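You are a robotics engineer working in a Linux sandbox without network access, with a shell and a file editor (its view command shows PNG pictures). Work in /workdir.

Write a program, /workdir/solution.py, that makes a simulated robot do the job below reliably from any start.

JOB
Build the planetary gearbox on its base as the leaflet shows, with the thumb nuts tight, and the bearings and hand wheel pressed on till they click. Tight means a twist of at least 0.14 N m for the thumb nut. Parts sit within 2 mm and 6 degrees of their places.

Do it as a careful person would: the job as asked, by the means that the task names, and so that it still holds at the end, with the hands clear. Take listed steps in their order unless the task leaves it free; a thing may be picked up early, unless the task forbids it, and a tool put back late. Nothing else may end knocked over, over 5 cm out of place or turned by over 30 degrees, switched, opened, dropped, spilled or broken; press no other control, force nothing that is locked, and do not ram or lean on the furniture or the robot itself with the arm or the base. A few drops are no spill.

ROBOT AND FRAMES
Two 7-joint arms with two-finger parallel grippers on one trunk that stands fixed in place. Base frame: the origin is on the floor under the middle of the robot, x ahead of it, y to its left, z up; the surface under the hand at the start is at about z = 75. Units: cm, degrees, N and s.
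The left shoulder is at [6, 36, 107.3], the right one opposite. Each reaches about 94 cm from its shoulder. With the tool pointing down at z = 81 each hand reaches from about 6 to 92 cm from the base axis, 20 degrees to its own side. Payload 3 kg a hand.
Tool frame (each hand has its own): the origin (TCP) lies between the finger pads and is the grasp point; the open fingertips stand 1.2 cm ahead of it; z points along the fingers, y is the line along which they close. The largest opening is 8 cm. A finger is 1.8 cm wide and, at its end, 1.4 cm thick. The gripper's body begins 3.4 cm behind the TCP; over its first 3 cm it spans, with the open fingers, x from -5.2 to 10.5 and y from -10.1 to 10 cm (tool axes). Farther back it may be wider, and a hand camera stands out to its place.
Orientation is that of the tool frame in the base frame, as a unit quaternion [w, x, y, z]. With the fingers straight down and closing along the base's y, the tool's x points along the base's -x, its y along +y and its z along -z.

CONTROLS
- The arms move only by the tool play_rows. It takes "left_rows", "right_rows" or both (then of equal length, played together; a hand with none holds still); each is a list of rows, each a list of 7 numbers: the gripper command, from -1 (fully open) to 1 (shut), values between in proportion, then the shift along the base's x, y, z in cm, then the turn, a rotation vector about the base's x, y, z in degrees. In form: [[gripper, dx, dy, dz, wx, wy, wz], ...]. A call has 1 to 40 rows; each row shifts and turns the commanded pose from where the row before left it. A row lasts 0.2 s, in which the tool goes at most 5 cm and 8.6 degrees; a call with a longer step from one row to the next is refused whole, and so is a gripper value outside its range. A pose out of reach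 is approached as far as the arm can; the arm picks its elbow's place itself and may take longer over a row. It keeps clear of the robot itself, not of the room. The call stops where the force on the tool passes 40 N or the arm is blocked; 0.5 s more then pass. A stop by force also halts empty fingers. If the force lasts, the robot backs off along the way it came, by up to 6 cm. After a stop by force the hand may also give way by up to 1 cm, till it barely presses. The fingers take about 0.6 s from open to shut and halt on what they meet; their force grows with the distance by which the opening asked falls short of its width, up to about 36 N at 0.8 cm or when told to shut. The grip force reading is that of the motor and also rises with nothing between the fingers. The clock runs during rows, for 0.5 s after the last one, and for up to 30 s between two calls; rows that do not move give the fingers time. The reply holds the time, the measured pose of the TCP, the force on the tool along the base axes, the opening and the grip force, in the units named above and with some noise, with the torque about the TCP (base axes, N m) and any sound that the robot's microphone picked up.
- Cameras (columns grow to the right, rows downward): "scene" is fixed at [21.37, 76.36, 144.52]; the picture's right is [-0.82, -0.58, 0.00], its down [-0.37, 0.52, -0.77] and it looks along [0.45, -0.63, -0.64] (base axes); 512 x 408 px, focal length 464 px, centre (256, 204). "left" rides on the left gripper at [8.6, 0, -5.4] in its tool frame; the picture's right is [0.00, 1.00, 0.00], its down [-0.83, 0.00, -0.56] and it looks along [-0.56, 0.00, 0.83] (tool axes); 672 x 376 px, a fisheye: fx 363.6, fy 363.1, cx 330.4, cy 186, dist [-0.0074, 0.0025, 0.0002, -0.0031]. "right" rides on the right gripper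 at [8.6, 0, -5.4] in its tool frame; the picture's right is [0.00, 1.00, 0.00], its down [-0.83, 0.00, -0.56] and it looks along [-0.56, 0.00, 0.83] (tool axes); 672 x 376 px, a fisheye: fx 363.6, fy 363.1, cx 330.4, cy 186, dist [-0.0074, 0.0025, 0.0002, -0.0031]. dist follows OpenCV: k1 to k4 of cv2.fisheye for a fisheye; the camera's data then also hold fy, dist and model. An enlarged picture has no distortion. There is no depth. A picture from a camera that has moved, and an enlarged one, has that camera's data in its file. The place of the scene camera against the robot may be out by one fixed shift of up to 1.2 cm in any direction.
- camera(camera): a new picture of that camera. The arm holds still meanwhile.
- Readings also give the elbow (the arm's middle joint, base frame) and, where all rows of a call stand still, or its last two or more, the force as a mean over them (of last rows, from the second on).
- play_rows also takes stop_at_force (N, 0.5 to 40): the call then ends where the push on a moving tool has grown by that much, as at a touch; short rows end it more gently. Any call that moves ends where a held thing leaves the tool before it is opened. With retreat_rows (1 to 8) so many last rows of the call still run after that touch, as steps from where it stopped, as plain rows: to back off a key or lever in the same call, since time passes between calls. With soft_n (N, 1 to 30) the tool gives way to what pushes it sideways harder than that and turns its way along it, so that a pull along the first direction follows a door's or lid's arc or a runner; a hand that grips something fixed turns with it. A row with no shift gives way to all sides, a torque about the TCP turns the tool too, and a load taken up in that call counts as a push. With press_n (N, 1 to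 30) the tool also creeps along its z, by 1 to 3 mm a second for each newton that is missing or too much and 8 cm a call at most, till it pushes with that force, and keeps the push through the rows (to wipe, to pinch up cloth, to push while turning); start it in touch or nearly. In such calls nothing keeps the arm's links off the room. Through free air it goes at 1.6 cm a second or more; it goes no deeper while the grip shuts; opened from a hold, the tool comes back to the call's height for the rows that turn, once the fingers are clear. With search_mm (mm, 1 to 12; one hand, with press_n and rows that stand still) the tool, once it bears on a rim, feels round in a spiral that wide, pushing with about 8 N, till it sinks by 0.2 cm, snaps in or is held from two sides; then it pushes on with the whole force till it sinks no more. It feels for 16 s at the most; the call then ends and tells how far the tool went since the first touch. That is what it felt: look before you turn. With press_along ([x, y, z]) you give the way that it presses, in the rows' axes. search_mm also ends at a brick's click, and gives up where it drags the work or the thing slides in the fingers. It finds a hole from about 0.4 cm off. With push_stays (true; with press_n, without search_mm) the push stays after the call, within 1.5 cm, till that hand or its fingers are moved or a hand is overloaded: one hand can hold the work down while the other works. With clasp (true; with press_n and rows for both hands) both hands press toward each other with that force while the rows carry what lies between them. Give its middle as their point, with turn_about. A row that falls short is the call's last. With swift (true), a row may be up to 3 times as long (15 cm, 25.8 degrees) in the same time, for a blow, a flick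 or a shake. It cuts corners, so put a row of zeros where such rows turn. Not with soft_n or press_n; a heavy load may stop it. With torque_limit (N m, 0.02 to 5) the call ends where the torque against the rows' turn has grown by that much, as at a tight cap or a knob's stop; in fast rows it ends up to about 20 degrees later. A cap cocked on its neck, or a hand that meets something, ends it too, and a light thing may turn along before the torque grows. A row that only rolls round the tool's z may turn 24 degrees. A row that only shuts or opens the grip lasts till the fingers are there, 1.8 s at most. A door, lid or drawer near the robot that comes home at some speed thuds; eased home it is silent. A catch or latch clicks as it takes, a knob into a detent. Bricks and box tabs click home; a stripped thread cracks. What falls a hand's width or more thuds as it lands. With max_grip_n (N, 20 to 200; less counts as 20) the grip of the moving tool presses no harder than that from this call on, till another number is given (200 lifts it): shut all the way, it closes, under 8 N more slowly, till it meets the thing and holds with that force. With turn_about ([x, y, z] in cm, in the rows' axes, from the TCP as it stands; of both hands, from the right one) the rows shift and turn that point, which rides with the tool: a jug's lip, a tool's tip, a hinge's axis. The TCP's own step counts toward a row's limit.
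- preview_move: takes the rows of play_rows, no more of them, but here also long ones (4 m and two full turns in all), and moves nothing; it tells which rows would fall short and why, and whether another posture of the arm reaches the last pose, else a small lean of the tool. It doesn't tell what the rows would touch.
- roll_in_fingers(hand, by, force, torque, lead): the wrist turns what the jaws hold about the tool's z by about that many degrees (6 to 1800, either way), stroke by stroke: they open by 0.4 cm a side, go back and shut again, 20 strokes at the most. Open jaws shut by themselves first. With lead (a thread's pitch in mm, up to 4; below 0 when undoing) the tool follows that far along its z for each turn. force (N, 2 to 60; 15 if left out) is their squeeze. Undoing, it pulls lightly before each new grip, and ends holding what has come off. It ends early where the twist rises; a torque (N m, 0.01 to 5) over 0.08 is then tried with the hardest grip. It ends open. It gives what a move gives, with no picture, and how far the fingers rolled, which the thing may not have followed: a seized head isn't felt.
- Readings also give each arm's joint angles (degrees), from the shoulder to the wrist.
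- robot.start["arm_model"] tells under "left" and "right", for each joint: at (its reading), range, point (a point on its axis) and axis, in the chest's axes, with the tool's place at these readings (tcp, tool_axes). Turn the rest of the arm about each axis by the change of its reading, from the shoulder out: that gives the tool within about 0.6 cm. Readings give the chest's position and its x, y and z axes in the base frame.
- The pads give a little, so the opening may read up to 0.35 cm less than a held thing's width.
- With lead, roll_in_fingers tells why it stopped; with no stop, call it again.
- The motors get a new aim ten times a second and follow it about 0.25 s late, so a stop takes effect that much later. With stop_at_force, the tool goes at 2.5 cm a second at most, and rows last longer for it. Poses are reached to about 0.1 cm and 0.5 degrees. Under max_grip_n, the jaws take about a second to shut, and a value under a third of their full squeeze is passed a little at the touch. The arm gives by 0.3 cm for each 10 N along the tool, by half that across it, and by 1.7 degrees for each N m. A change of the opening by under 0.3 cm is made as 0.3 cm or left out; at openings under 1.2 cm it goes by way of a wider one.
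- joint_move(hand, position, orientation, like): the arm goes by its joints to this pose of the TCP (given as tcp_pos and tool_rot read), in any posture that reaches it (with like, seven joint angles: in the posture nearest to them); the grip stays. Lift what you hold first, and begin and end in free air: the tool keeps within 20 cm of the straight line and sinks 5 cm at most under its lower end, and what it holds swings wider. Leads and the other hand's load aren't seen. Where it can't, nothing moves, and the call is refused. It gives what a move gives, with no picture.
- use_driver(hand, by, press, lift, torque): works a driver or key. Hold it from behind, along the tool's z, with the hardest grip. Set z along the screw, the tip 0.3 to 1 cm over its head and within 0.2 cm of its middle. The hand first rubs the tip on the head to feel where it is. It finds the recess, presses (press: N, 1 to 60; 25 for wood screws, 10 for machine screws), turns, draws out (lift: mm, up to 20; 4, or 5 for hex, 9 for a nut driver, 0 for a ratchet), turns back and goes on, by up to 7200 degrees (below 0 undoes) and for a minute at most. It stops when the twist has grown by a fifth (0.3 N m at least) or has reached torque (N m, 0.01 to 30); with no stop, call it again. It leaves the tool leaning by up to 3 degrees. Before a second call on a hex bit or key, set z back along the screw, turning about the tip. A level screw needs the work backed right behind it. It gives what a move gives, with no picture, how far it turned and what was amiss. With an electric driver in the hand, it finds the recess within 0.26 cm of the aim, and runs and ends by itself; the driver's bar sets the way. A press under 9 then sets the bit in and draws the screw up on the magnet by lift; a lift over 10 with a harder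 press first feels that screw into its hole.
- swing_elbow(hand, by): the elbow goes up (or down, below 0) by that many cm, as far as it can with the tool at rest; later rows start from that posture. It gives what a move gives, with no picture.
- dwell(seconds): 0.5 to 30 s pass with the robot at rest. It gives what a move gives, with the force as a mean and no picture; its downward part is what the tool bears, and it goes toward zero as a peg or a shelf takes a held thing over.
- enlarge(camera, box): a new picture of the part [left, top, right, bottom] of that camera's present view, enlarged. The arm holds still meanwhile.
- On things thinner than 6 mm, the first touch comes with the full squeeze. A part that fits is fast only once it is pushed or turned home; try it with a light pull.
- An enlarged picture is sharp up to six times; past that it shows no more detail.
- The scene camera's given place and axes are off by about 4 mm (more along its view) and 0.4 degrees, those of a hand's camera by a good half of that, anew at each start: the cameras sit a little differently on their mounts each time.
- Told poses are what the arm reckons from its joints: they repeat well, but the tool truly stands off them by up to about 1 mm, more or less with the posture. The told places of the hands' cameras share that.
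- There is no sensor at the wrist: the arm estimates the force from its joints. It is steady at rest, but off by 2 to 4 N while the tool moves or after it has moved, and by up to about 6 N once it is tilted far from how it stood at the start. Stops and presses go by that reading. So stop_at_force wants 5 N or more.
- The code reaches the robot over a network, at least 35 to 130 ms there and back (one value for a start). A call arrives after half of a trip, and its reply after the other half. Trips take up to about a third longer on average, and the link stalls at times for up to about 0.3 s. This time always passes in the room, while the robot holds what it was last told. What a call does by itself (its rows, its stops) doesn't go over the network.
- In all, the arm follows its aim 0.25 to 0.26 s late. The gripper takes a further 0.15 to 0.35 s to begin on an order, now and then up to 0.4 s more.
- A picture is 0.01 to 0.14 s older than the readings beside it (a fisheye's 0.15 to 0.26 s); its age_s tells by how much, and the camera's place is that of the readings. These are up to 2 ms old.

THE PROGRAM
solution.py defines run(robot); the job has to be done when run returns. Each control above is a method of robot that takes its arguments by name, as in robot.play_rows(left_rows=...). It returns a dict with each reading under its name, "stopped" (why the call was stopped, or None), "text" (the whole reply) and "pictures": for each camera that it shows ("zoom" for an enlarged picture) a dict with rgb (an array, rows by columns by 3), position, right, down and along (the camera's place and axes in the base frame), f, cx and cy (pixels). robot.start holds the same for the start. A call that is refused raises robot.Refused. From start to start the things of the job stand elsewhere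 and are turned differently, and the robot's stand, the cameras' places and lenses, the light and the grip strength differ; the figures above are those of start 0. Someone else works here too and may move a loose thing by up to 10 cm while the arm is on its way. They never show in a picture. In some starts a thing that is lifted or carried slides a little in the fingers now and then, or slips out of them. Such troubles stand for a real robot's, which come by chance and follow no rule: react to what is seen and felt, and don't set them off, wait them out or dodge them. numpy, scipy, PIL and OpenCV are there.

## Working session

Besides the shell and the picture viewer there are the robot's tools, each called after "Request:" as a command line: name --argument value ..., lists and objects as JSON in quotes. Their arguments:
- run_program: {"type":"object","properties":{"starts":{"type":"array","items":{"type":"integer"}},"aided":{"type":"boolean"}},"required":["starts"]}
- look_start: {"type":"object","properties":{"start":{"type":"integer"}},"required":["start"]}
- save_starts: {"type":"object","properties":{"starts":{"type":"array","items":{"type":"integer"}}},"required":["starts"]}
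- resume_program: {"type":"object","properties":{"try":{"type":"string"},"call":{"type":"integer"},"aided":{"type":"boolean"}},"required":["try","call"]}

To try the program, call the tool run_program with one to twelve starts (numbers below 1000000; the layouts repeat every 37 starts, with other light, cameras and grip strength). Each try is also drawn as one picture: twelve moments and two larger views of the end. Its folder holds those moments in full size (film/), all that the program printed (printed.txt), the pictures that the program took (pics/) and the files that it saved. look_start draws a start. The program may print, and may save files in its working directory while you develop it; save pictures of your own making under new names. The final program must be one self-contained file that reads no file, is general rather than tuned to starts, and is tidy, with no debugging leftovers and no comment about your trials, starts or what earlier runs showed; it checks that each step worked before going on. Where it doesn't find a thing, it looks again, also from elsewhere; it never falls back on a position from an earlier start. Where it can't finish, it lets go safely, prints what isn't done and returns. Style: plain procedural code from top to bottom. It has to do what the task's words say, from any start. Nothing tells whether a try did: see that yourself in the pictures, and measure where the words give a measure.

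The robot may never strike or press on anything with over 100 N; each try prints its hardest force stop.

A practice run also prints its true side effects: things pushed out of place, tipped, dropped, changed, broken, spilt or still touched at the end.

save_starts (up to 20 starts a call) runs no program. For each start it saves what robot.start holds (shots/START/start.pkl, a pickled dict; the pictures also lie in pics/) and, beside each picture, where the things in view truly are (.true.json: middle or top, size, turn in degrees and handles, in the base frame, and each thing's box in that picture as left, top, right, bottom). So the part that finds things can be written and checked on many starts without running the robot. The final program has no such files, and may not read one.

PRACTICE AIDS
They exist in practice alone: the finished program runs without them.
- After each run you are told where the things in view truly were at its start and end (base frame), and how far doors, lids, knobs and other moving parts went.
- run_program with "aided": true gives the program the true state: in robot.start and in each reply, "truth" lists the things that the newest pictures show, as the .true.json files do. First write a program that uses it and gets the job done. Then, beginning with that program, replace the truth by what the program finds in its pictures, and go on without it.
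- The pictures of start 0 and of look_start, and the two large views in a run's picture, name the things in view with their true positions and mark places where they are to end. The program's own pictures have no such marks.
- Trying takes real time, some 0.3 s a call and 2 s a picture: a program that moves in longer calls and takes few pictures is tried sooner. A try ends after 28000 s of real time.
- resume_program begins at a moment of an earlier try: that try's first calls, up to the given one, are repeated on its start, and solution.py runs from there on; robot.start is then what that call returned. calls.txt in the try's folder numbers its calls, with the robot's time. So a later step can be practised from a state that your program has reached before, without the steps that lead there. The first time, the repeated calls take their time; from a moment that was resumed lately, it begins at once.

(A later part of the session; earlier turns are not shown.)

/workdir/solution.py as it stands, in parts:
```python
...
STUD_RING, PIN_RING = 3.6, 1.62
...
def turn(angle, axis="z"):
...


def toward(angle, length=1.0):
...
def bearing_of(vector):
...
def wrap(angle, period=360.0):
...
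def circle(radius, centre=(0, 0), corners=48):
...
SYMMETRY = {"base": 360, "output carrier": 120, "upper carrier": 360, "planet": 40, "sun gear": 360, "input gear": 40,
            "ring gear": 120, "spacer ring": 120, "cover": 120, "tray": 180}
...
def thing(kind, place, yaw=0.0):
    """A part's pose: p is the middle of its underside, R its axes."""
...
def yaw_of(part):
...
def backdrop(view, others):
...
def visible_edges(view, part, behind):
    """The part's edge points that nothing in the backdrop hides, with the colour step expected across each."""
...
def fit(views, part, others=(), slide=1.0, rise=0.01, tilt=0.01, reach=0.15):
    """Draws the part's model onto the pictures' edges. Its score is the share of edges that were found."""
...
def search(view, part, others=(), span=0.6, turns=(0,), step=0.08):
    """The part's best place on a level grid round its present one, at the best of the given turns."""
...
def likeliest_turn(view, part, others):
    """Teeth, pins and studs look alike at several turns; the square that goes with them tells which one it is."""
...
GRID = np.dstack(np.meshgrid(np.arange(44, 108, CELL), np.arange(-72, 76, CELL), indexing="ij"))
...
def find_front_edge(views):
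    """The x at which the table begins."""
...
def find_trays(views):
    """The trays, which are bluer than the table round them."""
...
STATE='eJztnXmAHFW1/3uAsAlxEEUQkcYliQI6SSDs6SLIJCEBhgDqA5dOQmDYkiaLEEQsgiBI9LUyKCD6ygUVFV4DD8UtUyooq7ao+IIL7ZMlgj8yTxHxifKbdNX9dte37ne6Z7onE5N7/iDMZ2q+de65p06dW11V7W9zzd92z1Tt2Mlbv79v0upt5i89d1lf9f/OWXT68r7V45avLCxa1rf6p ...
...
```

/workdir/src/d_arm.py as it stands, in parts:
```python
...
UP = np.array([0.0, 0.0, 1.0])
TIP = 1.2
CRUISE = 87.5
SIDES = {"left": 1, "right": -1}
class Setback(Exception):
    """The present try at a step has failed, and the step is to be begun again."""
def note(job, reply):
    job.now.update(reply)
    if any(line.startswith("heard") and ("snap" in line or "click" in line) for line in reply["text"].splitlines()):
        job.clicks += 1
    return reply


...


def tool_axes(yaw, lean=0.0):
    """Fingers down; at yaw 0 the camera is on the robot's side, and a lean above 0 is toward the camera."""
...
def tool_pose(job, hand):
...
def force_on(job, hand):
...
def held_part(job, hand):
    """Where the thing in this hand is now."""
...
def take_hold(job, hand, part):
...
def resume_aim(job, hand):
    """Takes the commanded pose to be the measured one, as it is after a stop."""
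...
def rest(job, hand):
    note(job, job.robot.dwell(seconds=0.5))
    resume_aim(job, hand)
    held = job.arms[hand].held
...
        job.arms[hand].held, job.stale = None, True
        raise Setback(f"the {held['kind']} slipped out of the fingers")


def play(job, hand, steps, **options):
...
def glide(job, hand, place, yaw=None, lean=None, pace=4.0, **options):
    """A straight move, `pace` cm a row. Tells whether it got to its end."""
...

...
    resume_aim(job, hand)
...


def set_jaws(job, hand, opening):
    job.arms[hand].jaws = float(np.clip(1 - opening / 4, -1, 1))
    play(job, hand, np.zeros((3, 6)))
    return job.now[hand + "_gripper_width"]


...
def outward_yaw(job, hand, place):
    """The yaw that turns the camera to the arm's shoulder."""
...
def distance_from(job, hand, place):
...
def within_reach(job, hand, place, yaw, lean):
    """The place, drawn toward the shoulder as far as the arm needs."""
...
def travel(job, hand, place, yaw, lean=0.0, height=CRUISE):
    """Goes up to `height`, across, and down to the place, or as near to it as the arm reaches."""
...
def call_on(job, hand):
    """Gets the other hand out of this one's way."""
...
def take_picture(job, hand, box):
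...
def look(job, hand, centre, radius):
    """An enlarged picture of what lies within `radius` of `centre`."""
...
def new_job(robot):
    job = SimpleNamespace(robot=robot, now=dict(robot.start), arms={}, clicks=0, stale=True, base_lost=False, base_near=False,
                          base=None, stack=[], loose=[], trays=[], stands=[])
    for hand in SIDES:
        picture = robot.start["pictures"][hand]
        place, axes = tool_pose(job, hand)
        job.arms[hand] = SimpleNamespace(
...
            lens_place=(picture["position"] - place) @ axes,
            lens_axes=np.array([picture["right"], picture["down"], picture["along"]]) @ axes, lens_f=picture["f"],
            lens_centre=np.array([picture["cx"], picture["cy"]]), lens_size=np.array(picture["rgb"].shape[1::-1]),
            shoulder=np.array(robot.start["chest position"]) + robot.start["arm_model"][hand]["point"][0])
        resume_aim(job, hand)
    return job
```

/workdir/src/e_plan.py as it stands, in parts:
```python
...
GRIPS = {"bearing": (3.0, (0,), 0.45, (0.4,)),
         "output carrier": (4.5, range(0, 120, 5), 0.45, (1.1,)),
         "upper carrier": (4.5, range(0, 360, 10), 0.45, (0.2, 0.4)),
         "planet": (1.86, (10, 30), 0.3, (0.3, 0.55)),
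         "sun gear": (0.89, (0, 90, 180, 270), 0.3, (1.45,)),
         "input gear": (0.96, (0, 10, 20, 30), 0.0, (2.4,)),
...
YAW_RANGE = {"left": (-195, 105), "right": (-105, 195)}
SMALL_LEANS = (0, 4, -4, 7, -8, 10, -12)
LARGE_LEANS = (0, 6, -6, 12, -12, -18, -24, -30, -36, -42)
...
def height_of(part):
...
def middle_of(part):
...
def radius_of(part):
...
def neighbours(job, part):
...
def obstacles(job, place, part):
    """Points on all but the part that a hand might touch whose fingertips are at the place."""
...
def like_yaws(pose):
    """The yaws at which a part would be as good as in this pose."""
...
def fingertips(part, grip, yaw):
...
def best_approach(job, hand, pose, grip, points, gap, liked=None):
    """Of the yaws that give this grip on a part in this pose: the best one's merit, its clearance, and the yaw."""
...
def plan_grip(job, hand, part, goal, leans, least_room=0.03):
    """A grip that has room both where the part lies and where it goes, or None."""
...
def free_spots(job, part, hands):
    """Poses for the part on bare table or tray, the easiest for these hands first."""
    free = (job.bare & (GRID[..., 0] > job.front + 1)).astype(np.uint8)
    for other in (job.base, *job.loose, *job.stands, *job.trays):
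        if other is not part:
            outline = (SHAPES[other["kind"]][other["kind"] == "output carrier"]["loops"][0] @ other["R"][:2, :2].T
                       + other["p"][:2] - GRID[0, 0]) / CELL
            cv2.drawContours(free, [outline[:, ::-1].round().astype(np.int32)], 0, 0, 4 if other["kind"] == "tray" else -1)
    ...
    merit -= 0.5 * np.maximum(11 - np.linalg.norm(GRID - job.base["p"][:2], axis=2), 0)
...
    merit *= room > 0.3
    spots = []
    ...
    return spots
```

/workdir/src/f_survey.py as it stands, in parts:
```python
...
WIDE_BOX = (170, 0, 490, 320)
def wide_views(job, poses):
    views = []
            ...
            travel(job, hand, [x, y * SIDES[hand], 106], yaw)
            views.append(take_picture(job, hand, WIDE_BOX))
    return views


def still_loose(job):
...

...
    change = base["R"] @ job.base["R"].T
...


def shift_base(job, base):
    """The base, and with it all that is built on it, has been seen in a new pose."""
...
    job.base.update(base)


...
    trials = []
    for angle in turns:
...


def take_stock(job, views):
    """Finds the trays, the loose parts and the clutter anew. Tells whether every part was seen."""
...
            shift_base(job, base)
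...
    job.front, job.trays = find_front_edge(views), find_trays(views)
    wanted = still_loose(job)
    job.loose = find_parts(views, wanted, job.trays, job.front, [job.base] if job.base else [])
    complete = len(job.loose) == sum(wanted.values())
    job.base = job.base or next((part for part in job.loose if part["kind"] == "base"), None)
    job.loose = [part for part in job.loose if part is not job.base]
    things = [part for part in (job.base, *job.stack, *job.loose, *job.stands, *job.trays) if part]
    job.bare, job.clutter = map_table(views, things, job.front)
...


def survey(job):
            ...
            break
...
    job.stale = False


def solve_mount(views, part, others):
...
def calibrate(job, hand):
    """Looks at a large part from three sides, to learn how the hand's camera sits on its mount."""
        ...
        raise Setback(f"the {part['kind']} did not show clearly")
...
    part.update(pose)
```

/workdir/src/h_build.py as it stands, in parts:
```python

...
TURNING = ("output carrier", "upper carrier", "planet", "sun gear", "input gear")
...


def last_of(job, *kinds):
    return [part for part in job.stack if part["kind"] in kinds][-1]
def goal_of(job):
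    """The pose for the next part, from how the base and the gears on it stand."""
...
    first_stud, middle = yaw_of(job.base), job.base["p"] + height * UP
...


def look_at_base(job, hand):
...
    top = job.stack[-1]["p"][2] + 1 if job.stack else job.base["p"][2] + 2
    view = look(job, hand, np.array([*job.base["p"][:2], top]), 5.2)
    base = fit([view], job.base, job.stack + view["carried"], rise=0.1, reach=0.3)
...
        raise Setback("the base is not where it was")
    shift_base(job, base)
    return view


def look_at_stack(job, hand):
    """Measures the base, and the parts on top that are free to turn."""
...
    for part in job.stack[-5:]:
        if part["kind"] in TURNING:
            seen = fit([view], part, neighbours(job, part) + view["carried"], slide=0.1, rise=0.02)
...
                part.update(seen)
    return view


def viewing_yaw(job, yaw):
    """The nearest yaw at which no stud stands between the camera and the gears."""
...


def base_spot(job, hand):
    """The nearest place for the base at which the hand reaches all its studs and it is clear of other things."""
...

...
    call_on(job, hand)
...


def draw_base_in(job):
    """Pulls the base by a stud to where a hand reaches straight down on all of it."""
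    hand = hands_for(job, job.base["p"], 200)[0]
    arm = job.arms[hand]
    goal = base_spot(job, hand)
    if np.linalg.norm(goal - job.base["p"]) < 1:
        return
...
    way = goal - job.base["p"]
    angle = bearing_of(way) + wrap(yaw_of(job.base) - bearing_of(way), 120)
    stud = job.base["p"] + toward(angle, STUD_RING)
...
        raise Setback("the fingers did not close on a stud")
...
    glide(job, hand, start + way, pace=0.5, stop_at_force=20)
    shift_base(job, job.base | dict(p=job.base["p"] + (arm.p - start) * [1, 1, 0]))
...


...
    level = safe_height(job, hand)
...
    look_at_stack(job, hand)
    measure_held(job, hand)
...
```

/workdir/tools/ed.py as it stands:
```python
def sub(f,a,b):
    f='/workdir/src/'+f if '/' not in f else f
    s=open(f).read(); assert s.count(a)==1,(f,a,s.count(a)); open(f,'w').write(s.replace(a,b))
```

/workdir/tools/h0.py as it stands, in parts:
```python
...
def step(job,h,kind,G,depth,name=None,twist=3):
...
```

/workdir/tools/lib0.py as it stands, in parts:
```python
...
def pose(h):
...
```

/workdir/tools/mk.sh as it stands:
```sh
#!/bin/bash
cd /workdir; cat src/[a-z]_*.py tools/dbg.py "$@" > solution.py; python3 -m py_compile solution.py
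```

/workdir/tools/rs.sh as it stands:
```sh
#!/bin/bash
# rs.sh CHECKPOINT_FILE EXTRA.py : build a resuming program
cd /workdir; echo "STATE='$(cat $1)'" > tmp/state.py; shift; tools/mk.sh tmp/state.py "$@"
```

```bash
cd /workdir && python3 - <<'EOF'
exec(open('/workdir/tools/ed.py').read())
# ---- arm
sub('d_arm.py','''        job.clicks += 1
    return reply
''','''        job.clicks += 1
    return reply


def holder(job):
    """The hand that holds a part, if any."""
    return next((hand for hand in SIDES if job.arms[hand].held), None)
''')
sub('d_arm.py','''    if held and job.now[hand + "_gripper_width"] < 0.4:
''','''    if held and job.now[hand + "_gripper_width"] < GRIPS[held["kind"]][0] - 0.55:
''')
sub('d_arm.py','''def set_jaws(job, hand, opening):''','''def spin(job, hand, by, **options):
    """Turns the upright tool about its own axis, anticlockwise from above. Tells whether it got to the end."""
    count = int(abs(by) // 22) + 1
    reply = play(job, hand, [[0, 0, 0, 0, 0, by / count]] * count, **options)
    job.arms[hand].yaw += by / 2
    resume_aim(job, hand)
    return not reply["stopped"]


def set_jaws(job, hand, opening):''')
sub('d_arm.py','''arms={}, clicks=0, stale=False,''','''arms={}, clicks=0, stale=True, base_lost=False, base_near=False,''')
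sub('d_arm.py','''yaw=0.0, jaws=-1.0, held=None, parked=False, mount=np.zeros(6), lens_place=(picture["position"] - place) @ axes,''',
'''yaw=0.0, jaws=-1.0, held=None, grip=None, tries=0, parked=False, calibrated=False, mount=np.zeros(6),
            lens_place=(picture["position"] - place) @ axes,''')
# ---- plan
sub('e_plan.py','''    for hand, weight in zip(hands, (1.0, 0.4)):
        merit -= weight * np.maximum(distance_from(job, hand, GRID) - 76, 0)''','''    for hand, far in zip(hands, (77, 77 + 5 * (hands[0] != hands[1]))):
        merit -= 0.6 * np.maximum(distance_from(job, hand, GRID) - far, 0)''')
# ---- survey
sub('f_survey.py','''def take_stock(job, views):
    """Finds the trays, the loose parts and the clutter anew. Tells whether every part was seen."""
    job.front, job.trays = find_front_edge(views), find_trays(views)
''','''def shift_base(job, base):
    """The base, and with it all that is built on it, has been seen in a new pose."""
    change = base["R"] @ job.base["R"].T
    for part in job.stack:
        part.update(p=base["p"] + change @ (part["p"] - job.base["p"]), R=change @ part["R"])
    job.base.update(base)


def carried_along(job, base):
    """The built parts as they would stand with the base in this pose."""
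    change = base["R"] @ job.base["R"].T
    return [part | dict(p=base["p"] + change @ (part["p"] - job.base["p"]), R=change @ part["R"]) for part in job.stack]


def find_base(job, view, span, turns):
    """The base as this picture shows it, within `span` of where it is thought to be."""
    trials = []
    for angle in turns:
        base = job.base | dict(R=turn(angle) @ job.base["R"])
        trials.append(search(view, base, carried_along(job, base) + view["carried"], span, step=max(0.1, span / 30)))
    base = max(trials, key=lambda trial: trial["score"])
    return fit([view], base, carried_along(job, base) + view["carried"], rise=0.1, reach=0.4)


def take_stock(job, views):
    """Finds the trays, the loose parts and the clutter anew. Tells whether every part was seen."""
    if job.base_lost:
        base = max((find_base(job, view, 12, range(-180, 180, 6)) for view in views), key=lambda seen: seen["score"])
        if base["score"] > 0.45:
            shift_base(job, base)
            job.base_lost = job.base_near = False
    views = [view | dict(carried=view["carried"] + job.stack) for view in views]
    job.front, job.trays = find_front_edge(views), find_trays(views)
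''')
sub('f_survey.py','''            view = take_picture(job, hand, WIDE_BOX)
            views.append(view | dict(carried=view["carried"] + job.stack))
''','''            views.append(take_picture(job, hand, WIDE_BOX))
''')
sub('f_survey.py','''    job.stale = False
    return complete
''','''    return complete and not job.base_lost
''')
sub('f_survey.py','''            break
    return views
''','''            break
    if not job.base or job.base_lost:
        raise Setback("the base is not to be seen")
    job.stale = False
''')
sub('f_survey.py','''    job.arms[hand].mount = mount
''','''    job.arms[hand].mount, job.arms[hand].calibrated = mount, True
''')
sub('f_survey.py','''    change = base["R"] @ job.base["R"].T
    for part in job.stack:
        part.update(p=base["p"] + change @ (part["p"] - job.base["p"]), R=change @ part["R"])
    job.base.update(base)


def carried_along(job, base):
    """The built parts as they would stand with the base in this pose."""
    change = base["R"] @ job.base["R"].T
    return [part | dict(p=base["p"] + change @ (part["p"] - job.base["p"]), R=change @ part["R"]) for part in job.stack]
''','''    for part, carried in zip(job.stack, carried_along(job, base)):
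        part.update(carried)
    job.base.update(base)
''')
sub('f_survey.py','''def shift_base(job, base):''','''def carried_along(job, base):
    """The built parts as they would stand with the base in this pose."""
    change = base["R"] @ job.base["R"].T
    return [part | dict(p=base["p"] + change @ (part["p"] - job.base["p"]), R=change @ part["R"]) for part in job.stack]


def shift_base(job, base):''')
EOF
cat > src/g_handle.py <<'EOF'


def measure_part(job, hand, part, span):
    """Measures a lying part from where the hand is, within `span` of where it is thought to be."""
    view, others = look(job, hand, middle_of(part), radius_of(part) + span), neighbours(job, part)
    turns = (-10, -5, 0, 5, 10) if part["kind"] in SYMMETRY else (0,)
    seen = fit([view], search(view, part, others, span, turns), others, rise=0.03)
    if span > 0.5:
        seen = likeliest_turn(view, seen, others)
    if seen["score"] < 0.45:
        job.stale = True
        raise Setback(f"the {part['kind']} is not where it was")
    part.update(seen)


def measure_held(job, hand):
    """Measures how the held thing sits in the fingers; it may have slid down in them."""
    held = held_part(job, hand)
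    view, others = look(job, hand, middle_of(held) - 0.2 * UP, radius_of(held) + 0.5), neighbours(job, held)
    seen = fit([view], held, others, rise=0.15, tilt=1.5, reach=0.25)
    for sag in (0.3, 0.6, 0.9, -0.3):
        trial = fit([view], held | dict(p=held["p"] - sag * UP), others, rise=0.15, tilt=3, reach=0.25)
        seen = trial if trial["score"] > seen["score"] + 0.04 else seen
    if seen["score"] < 0.4:
        rest(job, hand)
        raise Setback(f"the {held['kind']} does not show clearly in the fingers")
    take_hold(job, hand, likeliest_turn(view, seen, others) if held["kind"] == "sun gear" else seen)


def tool_place(part, grip, yaw):
    return fingertips(part, grip, yaw) - TIP * tool_axes(yaw, grip.lean)[:, 2]


def find_grip(job, hand, part, goal, leans):
    """The best grip; where the part lies cramped, one that may brush past a rim or a lead."""
    return plan_grip(job, hand, part, goal, leans) or plan_grip(job, hand, part, goal, leans, -0.25)


def pick_up(job, hand, part, goal, grip):
    """Takes the part with about the given grip, which a closer look may change."""
    arm, width = job.arms[hand], GRIPS[part["kind"]][0]
    call_on(job, hand)
    travel(job, hand, [*part["p"][:2], CRUISE], grip.take_yaw, grip.lean)
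    measure_part(job, hand, part, 0.9)
    grip = find_grip(job, hand, part, goal, sorted({grip.lean, 0.7 * grip.lean, np.clip(1.15 * grip.lean, -43, 12)}))
    if not grip:
        raise Setback(f"there is no room to grip the {part['kind']}")
    set_jaws(job, hand, width + 0.9)
    place = tool_place(part, grip, grip.take_yaw)
    travel(job, hand, place + (height_of(part) - grip.height + 0.8) * UP, grip.take_yaw, grip.lean, arm.p[2])
    before = yaw_of(part)
    measure_part(job, hand, part, 0.3)
    yaw = grip.take_yaw + wrap(yaw_of(part) - before)
    place = tool_place(part, grip, yaw)
    glide(job, hand, [*place[:2], arm.p[2] - 0.3], yaw, grip.lean, pace=0.3)
    if not glide(job, hand, place, pace=0.3, stop_at_force=9) and arm.p[2] > place[2] + 0.25:
        raise Setback(f"the fingers met something beside the {part['kind']}")
    if abs(set_jaws(job, hand, 0) - width + 0.15) > 0.4:
        set_jaws(job, hand, width + 0.9)
        raise Setback(f"the fingers did not close on the {part['kind']}")
    off_middle = (tool_pose(job, hand)[0] - part["p"]) @ arm.R[:, 1]
    take_hold(job, hand, part | dict(p=part["p"] + off_middle * arm.R[:, 1]))
    arm.grip, arm.tries = grip, 0
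    job.loose = [other for other in job.loose if other is not part]
    if part["kind"] == "output carrier" and not job.stands:
        job.stands.append(thing("stand", part["p"]))
    glide(job, hand, place + 3 * UP, pace=1.0)
    rest(job, hand)
    measure_held(job, hand)


def hold_pose(job, hand, goal):
    """The place and yaw of the tool that bring the held thing to the goal."""
    held, grip = job.arms[hand].held, job.arms[hand].grip
    yaw = grip.put_yaw
    if held["kind"] in SYMMETRY:
        yaw += min(wrap(like_yaws(goal) - bearing_of(tool_axes(yaw, grip.lean) @ held["R"][:, 0])), key=abs)
    return goal["p"] - tool_axes(yaw, grip.lean) @ held["p"], yaw


def aim_at(job, hand, goal):
    """Chooses the yaw at which the hand, gripping as it does, puts its part at the goal. Tells whether there is one."""
    arm = job.arms[hand]
    points = obstacles(job, goal["p"] + arm.grip.height * UP, None)
    _, room, yaw = best_approach(job, hand, goal, arm.grip, points, 0.45, arm.grip.put_yaw)
    arm.grip.put_yaw = yaw if room > 0 else arm.grip.put_yaw
    return room > 0


def carry_to(job, hand, goal, above=0.0, **options):
    place, yaw = hold_pose(job, hand, goal)
    return glide(job, hand, place + above * UP, yaw, job.arms[hand].grip.lean, **options)


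def miss(job, hand, goal):
    return held_part(job, hand)["p"] - goal["p"]


def safe_height(job, hand):
    """A height of the tool at which it and what it holds pass over the gearbox."""
    arm = job.arms[hand]
    top = max(part["p"][2] + height_of(part) for part in (job.base, *job.stack))
    hang = arm.held["p"][2] + radius_of(arm.held) * np.sin(np.radians(abs(arm.grip.lean))) if arm.held else 0
    return top + 1.2 + max(TIP, hang)


def let_go(job, hand):
    """Opens the fingers a little and draws them up. Gives the thing where it was left."""
    arm = job.arms[hand]
    part, arm.held = held_part(job, hand), None
    set_jaws(job, hand, max(GRIPS[part["kind"]][0] + 0.45, 1.3))
    glide(job, hand, arm.p + 1.2 * UP, pace=0.4)
    glide(job, hand, [*arm.p[:2], max(86.0, arm.p[2] + 1)], pace=2.0)
    return part


def set_down(job, hand, spot):
    place, yaw = hold_pose(job, hand, spot)
    travel(job, hand, place + 2 * UP, yaw, job.arms[hand].grip.lean, safe_height(job, hand))
    try:
        measure_held(job, hand)
    except Setback:
        if not job.arms[hand].held:
            raise
    carry_to(job, hand, spot, 0.6, pace=0.5, stop_at_force=9)
    carry_to(job, hand, spot, 0.0, pace=0.12, stop_at_force=7)
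    part = let_go(job, hand)
    job.loose.append(thing(part["kind"], [*part["p"][:2], spot["p"][2]], yaw_of(part)))


def put_away(job, hand):
    """Sets the held part down on a free spot."""
    for spot in free_spots(job, held_part(job, hand), (hands_for(job, job.base["p"], 200)[0], hand)):
        if aim_at(job, hand, spot):
            return set_down(job, hand, spot)
    raise Setback("there is no free spot to set a part down")


def hands_for(job, place, farthest):
    """The hands that have the place within that distance of their shoulder, the nearer first."""
    return sorted((hand for hand in SIDES if distance_from(job, hand, place) < farthest), key=lambda h: distance_from(job, h, place))


def plan_ferry(job, part, goal, builders, leans):
    """A hand, a spot and a grip to bring the part to where a builder can take it on to its goal, or None."""
    without = SimpleNamespace(**vars(job) | dict(loose=[other for other in job.loose if other is not part]))
    for builder in builders:
        for hand in hands_for(job, part["p"], 94):
            for spot in free_spots(job, part, (builder, hand)):
                grip = find_grip(job, hand, part, spot, LARGE_LEANS)
                if grip and plan_grip(without, builder, thing(part["kind"], spot["p"], grip.put_yaw - grip.turn), goal, leans):
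                    return hand, spot, grip


def fetch(job, goal):
    """Gets a part for the goal into a hand that can put it there, and gives that hand."""
    hand = holder(job)
    if hand:
        job.arms[hand].tries += 1
        if job.arms[hand].tries < 3 and aim_at(job, hand, goal):
            return hand
        put_away(job, hand)
    for leans, farthest in ((SMALL_LEANS, 83), (SMALL_LEANS, 83), (LARGE_LEANS, 88), (LARGE_LEANS, 88)):
        builders = hands_for(job, goal["p"], farthest)
        parts = [part for part in job.loose if part["kind"] == goal["kind"]]
        if not builders or not parts:
            continue
        parts.sort(key=lambda part: distance_from(job, builders[0], part["p"]))
        for hand in builders:
            for part in parts:
                grip = plan_grip(job, hand, part, goal, leans)
                if grip:
                    pick_up(job, hand, part, goal, grip)
                    return hand
        ferry = plan_ferry(job, parts[0], goal, builders, leans)
        if ferry:
            hand, spot, grip = ferry
            pick_up(job, hand, parts[0], spot, grip)
            set_down(job, hand, spot)
    job.stale = True
    raise Setback(f"no {goal['kind']} is to be had")
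EOF
python3 - <<'EOF'
s=open('/workdir/src/h_build.py').read()
head=s[:s.index('def shift_base')]
head=head.replace('''# The leaflet's steps. Per step: the part, the height of its underside on the base when it is let go,
# the height at which it first meets what guides it, and the twist (degrees) that helps it in.
STEPS = [("bearing", 1.62, 1.9, 0), ("output carrier", 1.46, 2.3, 3),
         *[("planet", 3.36, 4.45, 3)] * 3, ("ring gear", 3.32, 8.9, 0.5), ("sun gear", 3.36, 4.57, 6),
         ("upper carrier", 4.62, 5.65, 6), ("spacer ring", 4.52, 8.9, 0.5),
         *[("planet", 5.64, 6.72, 3)] * 3, ("ring gear", 5.62, 8.9, 0.5), ("input gear", 5.64, 6.85, 6),
         ("cover", 6.82, 9.75, 0.5), ("bearing", 7.58, 9.75, 0),
         *[("thumb nut", 8.7, 8.9, 0)] * 3, ("hand wheel", 8.6, 9.75, 0)]
''','''# The leaflet's steps. Per step: the part; the height of its underside on the base where it first meets what guides it,
# where it is let go, and where it is home; and the twist (degrees) that helps it in.
STEPS = [("bearing", 1.9, 1.58, 1.37, 0), ("output carrier", 2.3, 1.46, 1.43, 3),
         *[("planet", 4.45, 3.36, 3.33, 3)] * 3, ("ring gear", 8.9, 3.36, 3.35, 0.5), ("sun gear", 4.57, 3.36, 3.34, 6),
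         ("upper carrier", 5.65, 4.62, 4.6, 6), ("spacer ring", 8.9, 4.56, 4.55, 0.5),
         *[("planet", 6.72, 5.64, 5.61, 3)] * 3, ("ring gear", 8.9, 5.66, 5.67, 0.5), ("input gear", 6.85, 5.64, 5.6, 6),
         ("cover", 9.75, 6.86, 6.86, 0.5), ("bearing", 9.75, 7.56, 7.36, 0),
         *[("thumb nut", 8.9, 8.48, 7.87, 0)] * 3, ("hand wheel", 9.75, 8.7, 8.5, 0)]
''').replace("kind, height = STEPS[len(job.stack)][:2]","kind, _, height, _, _ = STEPS[len(job.stack)]")
mid=s[s.index('def viewing_yaw'):s.index('def draw_base_in')]
open('/workdir/src/h_build.py','w').write(head+'''def look_at_base(job, hand):
    """Measures the base from where the hand is, and gives the picture."""
    top = job.stack[-1]["p"][2] + 1 if job.stack else job.base["p"][2] + 2
    view = look(job, hand, np.array([*job.base["p"][:2], top]), 5.2)
    base = fit([view], job.base, job.stack + view["carried"], rise=0.1, reach=0.3)
    if base["score"] < 0.6:
        base = max(base, find_base(job, view, 2, range(-27, 28, 3)), key=lambda seen: seen["score"])
    if base["score"] < 0.45:
        job.stale = job.base_lost = True
        raise Setback("the base is not where it was")
    shift_base(job, base)
    return view


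def look_at_stack(job, hand):
    """Measures the base, and the parts on top that are free to turn."""
    view = look_at_base(job, hand)
    for part in job.stack[-5:]:
        if part["kind"] in TURNING:
            seen = fit([view], part, neighbours(job, part) + view["carried"], slide=0.1, rise=0.02)
            if seen["score"] > 0.55:
                part.update(seen)
    return view


'''+mid+'''def hover(job, hand):
    """Brings the empty hand over the gearbox and measures that."""
    call_on(job, hand)
    travel(job, hand, job.base["p"] + 13 * UP, viewing_yaw(job, outward_yaw(job, hand, job.base["p"])))
    return look_at_stack(job, hand)


def draw_base_in(job):
    """Pulls the base by a stud to where a hand reaches straight down on all of it."""
    hand = hands_for(job, job.base["p"], 200)[0]
    arm = job.arms[hand]
    goal = base_spot(job, hand)
    if np.linalg.norm(goal - job.base["p"]) < 1:
        return
    hover(job, hand)
    way = goal - job.base["p"]
    angle = bearing_of(way) + wrap(yaw_of(job.base) - bearing_of(way), 120)
    stud = job.base["p"] + toward(angle, STUD_RING)
    tips = min(max([5.6] + [part["p"][2] + height_of(part) + 0.2 - stud[2] for part in job.stack]), 8.4)
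    set_jaws(job, hand, 3)
    travel(job, hand, stud + 12 * UP, wrap(angle - 180))
    if not glide(job, hand, stud + (tips + TIP) * UP, pace=0.5, stop_at_force=9) or set_jaws(job, hand, 0) < 0.2:
        set_jaws(job, hand, 3)
        raise Setback("the fingers did not close on a stud")
    start, job.stale = arm.p, True
    glide(job, hand, start + way, pace=0.5, stop_at_force=20)
    shift_base(job, job.base | dict(p=job.base["p"] + (arm.p - start) * [1, 1, 0]))
    set_jaws(job, hand, 3)
    hover(job, hand)


def line_up(job, hand):
    """Brings the held part to rest right over what guides it. Gives its goal as last measured."""
    _, entry, height, _, _ = STEPS[len(job.stack)]
    place, yaw = hold_pose(job, hand, goal_of(job))
    level = safe_height(job, hand)
    travel(job, hand, [*place[:2], level], viewing_yaw(job, yaw), job.arms[hand].grip.lean, level)
    look_at_stack(job, hand)
    measure_held(job, hand)
    if not aim_at(job, hand, goal_of(job)):
        raise Setback("there is no room for the fingers on the gearbox")
    carry_to(job, hand, goal_of(job), miss(job, hand, goal_of(job))[2])
    carry_to(job, hand, goal_of(job), entry - height + 0.6, pace=0.8, stop_at_force=12)
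    rest(job, hand)
    look_at_base(job, hand)
    measure_held(job, hand)
    goal = goal_of(job)
    for _ in range(3):
        carry_to(job, hand, goal, entry - height + 0.35, pace=1.2)
        carry_to(job, hand, goal, entry - height + 0.2, pace=0.08)
        rest(job, hand)
        if np.linalg.norm(miss(job, hand, goal)[:2]) < 0.03:
            break
    return goal


def wiggle(job, hand, radius, twist):
    """A small circle of the tool, with a twist to and fro."""
    phase = np.linspace(0, 4 * np.pi, 25)
    swell = np.minimum(1, np.minimum(phase, phase[::-1]) / 1.5)[:, None]
    path = swell * np.column_stack([radius * np.cos(phase), radius * np.sin(phase), np.zeros((25, 3)), twist * np.sin(1.5 * phase)])
    if play(job, hand, np.diff(path, axis=0))["stopped"]:
        rest(job, hand)


def insert(job, hand, goal):
    """Lowers the held part to its goal, and works it in where it sticks."""
    for radius in (0.08, 0.14, 0.2, None):
        carry_to(job, hand, goal, pace=0.08 if miss(job, hand, goal)[2] < 2 else 0.16, stop_at_force=14)
        if miss(job, hand, goal)[2] > 0.15:
            measure_held(job, hand)
        short = miss(job, hand, goal)[2]
        if short < 0.15:
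            return
        if radius:
            carry_to(job, hand, goal, max(short - 0.3, 0), pace=0.15)
            wiggle(job, hand, radius, STEPS[len(job.stack)][4])
    raise Setback(f"the {goal['kind']} did not go in")


def measure_seat(job, hand):
    """Measures the newest part, and tells how far above home it is; infinity if it is not at its place."""
    arm, part = job.arms[hand], job.stack[-1]
    travel(job, hand, arm.p, viewing_yaw(job, arm.yaw), arm.lean, arm.p[2])
    view, others = look_at_stack(job, hand), neighbours(job, part)
    seen = max((fit([view], part | dict(p=part["p"] + rise * UP), others, slide=0.03, rise=0.3, tilt=1, reach=0.25)
                for rise in (0, -0.25, 0.4)), key=lambda trial: trial["score"])
    if seen["score"] < 0.4:
        return np.inf
    part.update(seen)
    return part["p"][2] - job.base["p"][2] - STEPS[len(job.stack) - 1][3]


def press_home(job, hand, part):
    """Pushes the part straight down with the fingertips till it clicks."""
    arm, clicks = job.arms[hand], job.clicks
    # Shut fingers bear on the first bearing's near side and on the wheel; the input shaft needs a gap between them.
    opening, offset = (0, 0.65) if len(job.stack) == 1 else (1.3 * (part["kind"] == "bearing"), 0)
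    outward = outward_yaw(job, hand, part["p"])
    yaw = outward + wrap(yaw_of(job.base) + 180 - outward, 120)
    place = np.array([*job.base["p"][:2], part["p"][2] + height_of(part) + TIP]) - toward(yaw, offset)
    set_jaws(job, hand, opening)
    travel(job, hand, place + 0.5 * UP, yaw, 0, max(arm.p[2], 86))
    start, side = force_on(job, hand), np.zeros(2)
    for depth in (0.7, 0.4, *[0.2] * 12):
        reply = play(job, hand, [[*side / 2, -depth / 2, 0, 0, 0]] * 2 + [[0] * 6] * 2)
        if reply["stopped"] or job.clicks > clicks:
            break
        side = (force_on(job, hand) - start)[:2] * 0.015
    rest(job, hand)
    glide(job, hand, [*arm.p[:2], max(86.0, place[2] + 2)], pace=1.5)
    set_jaws(job, hand, 4)
    if job.clicks == clicks:
        raise Setback(f"the {part['kind']} did not click")


def twist_on(job, hand):
    """The mean twist (N m) that the gripped nut bears over a few more small turns."""
    return np.mean([play(job, hand, [[0, 0, -0.01, 0, 0, -2.5]] * 2)[hand + "_moment"][2] for _ in range(5)])


def tighten(job, hand, nut):
    """Runs the nut down stroke by stroke, till it bears the twist of a tight one."""
    arm = job.arms[hand]
    stud = job.base["p"] + toward(yaw_of(job.base) + 120 * (sum(part["kind"] == "thumb nut" for part in job.stack) - 1), STUD_RING)
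    place, first = stud + (8.7 + TIP) * UP, outward_yaw(job, hand, stud) + YAW_RANGE[hand][1] - 10
    set_jaws(job, hand, 2.8)
    travel(job, hand, place + 1.8 * UP, first, 0, arm.p[2])
    for stroke in range(12):
        spin(job, hand, first - arm.yaw)
        rest(job, hand)
        if not glide(job, hand, place, first, 0, pace=0.3, stop_at_force=9) or abs(set_jaws(job, hand, 0) - 2.0) > 0.3:
            set_jaws(job, hand, 2.8)
            raise Setback("the fingers did not close on the thumb nut")
        play(job, hand, [[0, 0, -0.15, 0, 0, 0]])
        free = spin(job, hand, -255, torque_limit=0.22)
        tight = (stroke > 6 or not free) and twist_on(job, hand) > 0.2
        set_jaws(job, hand, 2.8)
        rest(job, hand)
        if tight:
            glide(job, hand, [*arm.p[:2], CRUISE], pace=1.0)
            return
    raise Setback("the thumb nut did not get tight")


def place_next(job):
    hand = fetch(job, goal_of(job))
    goal = line_up(job, hand)
    insert(job, hand, goal)
    if goal["kind"] == "thumb nut":
        spin(job, hand, -60, press_n=4)
        rest(job, hand)
    job.stack.append(let_go(job, hand) | dict(home=False))
    job.stack[-1]["home"] = goal["kind"] not in FASTENED and measure_seat(job, hand) < 0.2


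def bring_home(job):
    """Makes the newest part fast, or takes it as loose again if it does not sit at its place."""
    hand, part = hands_for(job, job.base["p"], 200)[0], job.stack[-1]
    hover(job, hand)
    high = measure_seat(job, hand)
    if part["kind"] in FASTENED and high < 0.9 and not part.get("fast"):
        (tighten if part["kind"] == "thumb nut" else press_home)(job, hand, part)
        part["fast"] = True
        high = measure_seat(job, hand)
    if high > 0.2:
        job.loose.append(job.stack.pop() | dict(fast=False))
        raise Setback(f"the {part['kind']} does not sit at its place")
    part["home"] = True


def next_move(job):
    """Does the next thing that the job needs."""
    uncalibrated = [hand for hand in ("right", "left") if not job.arms[hand].calibrated]
    if job.stale:
        survey(job)
    elif uncalibrated:
        calibrate(job, uncalibrated[0])
        job.stale = len(uncalibrated) == 1
    elif not job.base_near and holder(job):
        put_away(job, holder(job))
    elif not job.base_near:
        draw_base_in(job)
        job.base_near = True
    elif job.stack and not job.stack[-1]["home"]:
        bring_home(job)
    else:
        place_next(job)


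def back_off(job):
    """Lifts the hands straight out of the work."""
    for hand, arm in job.arms.items():
        rest(job, hand)
        if arm.p[2] < CRUISE:
            glide(job, hand, within_reach(job, hand, np.array([*arm.p[:2], CRUISE]), arm.yaw, arm.lean), pace=1.0)


def steps_done(job):
    return sum(part["home"] for part in job.stack)


def attempt(job, action, *arguments):
    """Tells whether the action went through without a setback."""
    try:
        action(job, *arguments)
        return True
    except (Setback, job.robot.Refused) as reason:
        print("Setback:", reason)
        return False


def build(job):
    setbacks = [0] * (len(STEPS) + 1)
    while steps_done(job) < len(STEPS) and max(setbacks) < 8:
        if not attempt(job, next_move):
            setbacks[steps_done(job)] += 1
            attempt(job, back_off)
    if holder(job):
        attempt(job, put_away, holder(job))
    for hand in SIDES:
        attempt(job, park, hand)
    missing = [step[0] for step in STEPS[steps_done(job):]]
    print("Not fitted: " + ", ".join(missing) if missing else "The gearbox is built.")


def run(robot):
    build(new_job(robot))
''')
exec(open('/workdir/tools/ed.py').read())
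sub('h_build.py','''"sun gear", "input gear")


def last_of''','''"sun gear", "input gear")
FASTENED = ("bearing", "thumb nut", "hand wheel")


def last_of''')
EOF
cat > tools/dbg.py <<'EOF'


import pickle,base64,zlib,time as _time,sys as _sys
_J=[None]; _last={}; _t0=_time.time(); STOP_AFTER=[99]
def show(view,parts,others=(),label=''):
    im=(255*(view['rgb'][:,:,::-1]/255)**0.75).astype(np.uint8).copy()
    for k,part in enumerate(parts):
        e=visible_edges(view,part,backdrop(view,[*others,*parts[:k],*parts[k+1:]]))
        for p,t in zip(e['pixel'],e['tag']):
            cv2.circle(im,tuple((p*8).round().astype(int)),8,[(0,0,255),(255,0,255),(255,255,0),(0,255,0)][t[2]],-1,cv2.LINE_AA,3)
    cv2.putText(im,label,(4,660),0,0.6,(0,255,255),2)
    name=f'dbg_{_J[0].robot.n:04d}'; cv2.imwrite(name+'.jpg',im,[1,85]); return name
def pp(part):
    return f"{part['kind']} {part['p'].round(2)} yaw {yaw_of(part):.1f} tilt {np.degrees(part['R'][:2,2]).round(1)} s {part.get('score',0):.2f}"
def st(job,tag,h):
    r=job.now; a=job.arms[h]; p,R=tool_pose(job,h)
    print(f"    [{job.robot.n}] {tag}: p {p} err {(p-a.p).round(2)} F {r[h+'_wrist_force']} M {r[h+'_moment']} w {r[h+'_gripper_width']} t {r['time_s']}")
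def rel(job,part):
    q=(part['p']-job.base['p'])@job.base['R']
    return f"{part['kind']} r {np.hypot(*q[:2]):.3f} a {bearing_of(q):.1f} h {q[2]:.3f} yaw {wrap(yaw_of(part)-yaw_of(job.base),SYMMETRY.get(part['kind'],1)):.1f} tilt {np.degrees(np.linalg.norm(part['R'][:2,2])):.1f} s {part.get('score',0):.2f}"
class Counter:
    def __init__(s,robot,n=0): s._r=robot; s.n=n; s.start=robot.start; s.Refused=robot.Refused
    def __getattr__(s,name):
        f=getattr(s._r,name)
        def g(**k):
            r=f(**k)
            s.n+=1
            extra=[l for l in r.get('text','').split('\n') if l and not l.startswith(('left_','right_','chest','time_s','left joints','right joints','stopped in','stops so far'))]
            if name!='enlarge' and (extra or r.get('stopped')): print(f'    [{s.n}] >>',str(r.get('stopped'))[:130],'|',' / '.join(extra)[:300])
            return r
        return g
def state_of(job): return {k:v for k,v in vars(job).items() if k not in('robot','now')}
def checkpoint(job,name):
    open(f'cp_{job.robot.n:04d}.txt','w').write(base64.b64encode(zlib.compress(pickle.dumps((job.robot.n,state_of(job))))).decode())
    print('=== call',job.robot.n,name,'t',job.now['time_s'],'real %.0f'%(_time.time()-_t0),'cpu %.0f'%_time.process_time())
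def restore(robot,text):
    n,d=pickle.loads(zlib.decompress(base64.b64decode(text)))
    job=new_job(robot); arms=job.arms; job.robot=Counter(robot,n); vars(job).update(d)
    for h in arms: job.arms[h]=SimpleNamespace(**vars(arms[h])|vars(job.arms[h]))
    return job
def after(name):
    def deco(post):
        if name not in globals(): return
        f=globals()[name]
        def g(*a,**k):
            r=f(*a,**k); post(r,*a,**k); return r
        globals()[name]=g
    return deco
def before(name):
    def deco(pre):
        if name not in globals(): return
        f=globals()[name]
        def g(*a,**k):
            pre(*a,**k); return f(*a,**k)
        globals()[name]=g
    return deco
@after('new_job')
def _(job,robot): job.robot=Counter(robot); _J[0]=job
@after('take_picture')
def _(view,job,hand,*a):
    _last['view']=view
    d={k:v for k,v in state_of(job).items() if k not in('bare','clutter')}
    pickle.dump((view|dict(rgb=cv2.imencode('.jpg',view['rgb'],[1,96,cv2.IMWRITE_JPEG_SAMPLING_FACTOR,cv2.IMWRITE_JPEG_SAMPLING_FACTOR_444])[1],gradients={}),d,{k:v for k,v in job.now.items() if k!='pictures'}),open(f'view_{job.robot.n:04d}.pkl','wb'))
@after('take_stock')
def _(r,job,views):
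    print('stock',r,'front',job.front,[pp(t) for t in job.trays],pp(job.base) if job.base else None)
    print('   ','; '.join(f"{p['kind'][:3]} {p['p'][0]:.1f},{p['p'][1]:.1f},{p['p'][2]:.1f} {p['score']:.2f}" for p in job.loose))
@after('calibrate')
def _(r,job,hand): print('mount',hand,job.arms[hand].mount.round(3))
@before('measure_part')
def _(job,hand,part,*a): _last['part']=dict(part)
@after('measure_part')
def _(r,job,hand,part,*a): print('  located',pp(part),(part['p']-_last['part']['p']).round(2),'%.0f'%wrap(yaw_of(part)-yaw_of(_last['part'])),show(_last['view'],[part],neighbours(job,part)))
@before('measure_held')
def _(job,hand,*a,**k): _last['held']=held_part(job,hand)
@after('measure_held')
def _(r,job,hand,*a,**k):
    h=_last['held']; R=tool_pose(job,hand)[1]; r=held_part(job,hand); d=(r['p']-h['p'])@R
    print('  held',pp(r),'moved',d.round(2),Rotation.from_matrix(R.T@r['R']@h['R'].T@R).as_rotvec(degrees=True).round(1),'w',job.now[hand+'_gripper_width'],show(_last['view'],[r]),'SLID'*int(np.linalg.norm(d)>0.2))
def gg(grip): return ' '.join(f'{k}={np.round(v,2).tolist()}' for k,v in vars(grip).items())
@before('pick_up')
def _(job,hand,part,goal,grip): print('pick',hand,pp(part),'->',goal['p'].round(1),gg(grip))
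@after('pick_up')
def _(r,job,hand,*a): print('  grip',gg(job.arms[hand].grip))
@before('look_at_base')
def _(job,hand,*a,**k): _last['base']=dict(job.base)
@after('look_at_base')
def _(view,job,hand,*a,**k):
    d=job.base['p']-_last['base']['p']
    print('  base',pp(job.base),d.round(2),show(view,[job.base,*job.stack[-5:],*view['carried']],job.stack[:-5]),'BASEMOVED'*int(np.linalg.norm(d)>0.2))
@after('look_at_stack')
def _(view,job,hand,*a,**k):
    t=[p for p in job.stack[-5:] if p['kind'] in TURNING]
    if t: print('     ',' | '.join(rel(job,p)[:3]+rel(job,p)[len(p['kind']):].replace(' tilt',' t') for p in t))
@after('line_up')
def _(goal,job,hand): print('  approach',miss(job,hand,goal).round(3),'F',force_on(job,hand))
@after('wiggle')
def _(r,job,hand,*a): st(job,'wiggled',hand)
@after('insert')
def _(r,job,hand,goal,*a): print('  inserted',miss(job,hand,goal).round(3),'F',force_on(job,hand))
@after('measure_seat')
def _(r,job,hand): print('  SEAT',rel(job,job.stack[-1]),'high %.2f'%r)
@after('set_down')
def _(r,job,*a): print('  set down',pp(job.loose[-1]))
@after('twist_on')
def _(r,job,hand): print('  twist %.2f'%r)
@after('spin')
def _(r,job,hand,by,**k):
    if by<0: st(job,'spun %d to %.0f %s'%(by,job.arms[hand].yaw,r),hand)
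@before('next_move')
def _(job):
    checkpoint(job,'STEP %d %s'%(steps_done(job),STEPS[steps_done(job)][0]))
@before('back_off')
def _(job):
    checkpoint(job,'BACKOFF'); _last['n']=_last.get('n',0)+1
    if _last['n']>STOP_AFTER[0]: raise SystemExit('stop')
@after('play')
def _(r,job,hand,*a,**k):
    if r['stopped'] or _sys._getframe(2).f_code.co_name in('press_home',): st(job,'play',hand)
EOF
cat > tools/go.py <<'EOF'
def run(robot):
    STOP_AFTER[0]=2
    build(restore(robot,STATE))
EOF
cat > tools/go6.py <<'EOF'
def run(robot):
    STOP_AFTER[0]=1
    job=restore(robot,STATE); job.base_near=True
    for a in job.arms.values(): a.calibrated=True
    for p in job.stack: p['home']=True
    build(job)
EOF
tools/rs.sh runs/017_start6/cp_16.txt tools/go6.py; python3 -m pyflakes solution.py 2>/dev/null | grep -v "redefinition" | head
```

```text
(no output)
```

Request:
resume_program --try "runs/017_start6" --call 817

```text
start 6: the program crashed; ended at 1247 s after 0 calls; force stops 0; side effects: gb sun1 is still touched; picture: runs/021_start6/film.png
truly, at the start (base frame, cm): gearbox base middle [80.5, 5.0, 79.4], turned 1.0 degrees; output carrier middle [86.2, 19.5, 76.9], turned -91.0 degrees; upper carrier middle [85.8, -11.0, 76.4], turned -90.0 degrees; planet gear middle [76.5, 25.6, 76.0], turned -91.0 degrees; planet gear middle [76.4, 21.1, 76.0], turned -74.0 degrees; planet gear middle [76.4, 16.6, 76.0], turned -57.0 degrees; ring gear middle [86.2, 30.0, 76.0], turned -91.0 degrees; planet gear middle [76.0, -8.0, 76.0], turned -90.0 degrees; planet gear middle [79.6, -24.3, 76.0], turned -26.0 degrees; planet gear middle [78.7, -19.6, 76.0], turned 7.0 degrees; ring gear middle [85.7, -21.5, 76.0], turned -90.0 degrees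; sun gear middle [76.6, 30.1, 76.5], turned -91.0 degrees; input gear middle [81.7, -40.1, 77.1], turned -32.0 degrees; spacer ring middle [86.4, 40.5, 76.0], turned -91.0 degrees; gearbox cover middle [85.7, -32.0, 75.9], turned -90.0 degrees; large bearing middle [76.7, 34.6, 75.8], turned -91.0 degrees
truly, at the end (base frame, cm): gearbox base middle [75.2, 3.7, 79.4], turned -20.0 degrees; output carrier middle [75.2, 3.7, 77.9], turned -138.0 degrees; ring gear middle [75.4, 4.4, 79.0], turned -19.0 degrees; ring gear middle [75.6, 3.2, 81.3], turned -140.0 degrees; input gear middle [75.2, 3.8, 82.7], turned -15.0 degrees; spacer ring middle [75.6, 3.2, 80.1], turned -140.0 degrees; gearbox cover middle [75.6, 3.3, 82.4], turned -140.0 degrees; large bearing middle [75.2, 3.8, 82.8], turned 122.0 degrees; hand wheel middle [76.0, -35.0, 76.3], turned -90.0 degrees; thumb nut middle [76.8, 43.7, 76.1], turned -91.0 degrees; thumb nut middle [76.7, 39.2, 76.1], turned -91.0 degrees; thumb nut middle [78.2, -30.6, 76.1], turned 139.0 degrees; cover tray middle [81.8, -21.5, 75.4], turned -90.0 degrees; gear tray middle [82.4, 30.1, 75.6], turned -91.0 degrees; soldering iron cord middle [105.6, -12.8, 75.6]; soldering iron middle [107.5, -19.0, 78.9], turned -90.0 degrees
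Traceback (most recent call last):
  File "solution.py", line 1573, in run
    job=restore(robot,STATE); job.base_near=True
  File "solution.py", line 1488, in restore
    job=new_job(robot); arms=job.arms; job.robot=Counter(robot,n); vars(job).update(d)
  File "solution.py", line 1496, in g
    r=f(*a,**k); post(r,*a,**k); return r
  File "solution.py", line 676, in new_job
    picture = robot.start["pictures"][hand]
              ~~~~~~~~~~~~~~~~~~~~~~~^^^^^^
KeyError: 'left'
```

```bash
cd /workdir && python3 - <<'EOF'
exec(open('/workdir/tools/ed.py').read())
sub('tools/dbg.py','''    job=new_job(robot); arms=job.arms; job.robot=Counter(robot,n); vars(job).update(d)
    for h in arms: job.arms[h]=SimpleNamespace(**vars(arms[h])|vars(job.arms[h]))
''','''    job=SimpleNamespace(robot=Counter(robot,n),now=dict(robot.start),**dict(base_lost=False)|d); _J[0]=job
''')
EOF
tools/rs.sh runs/017_start6/cp_16.txt tools/go6.py
```

```text
(no output)
```

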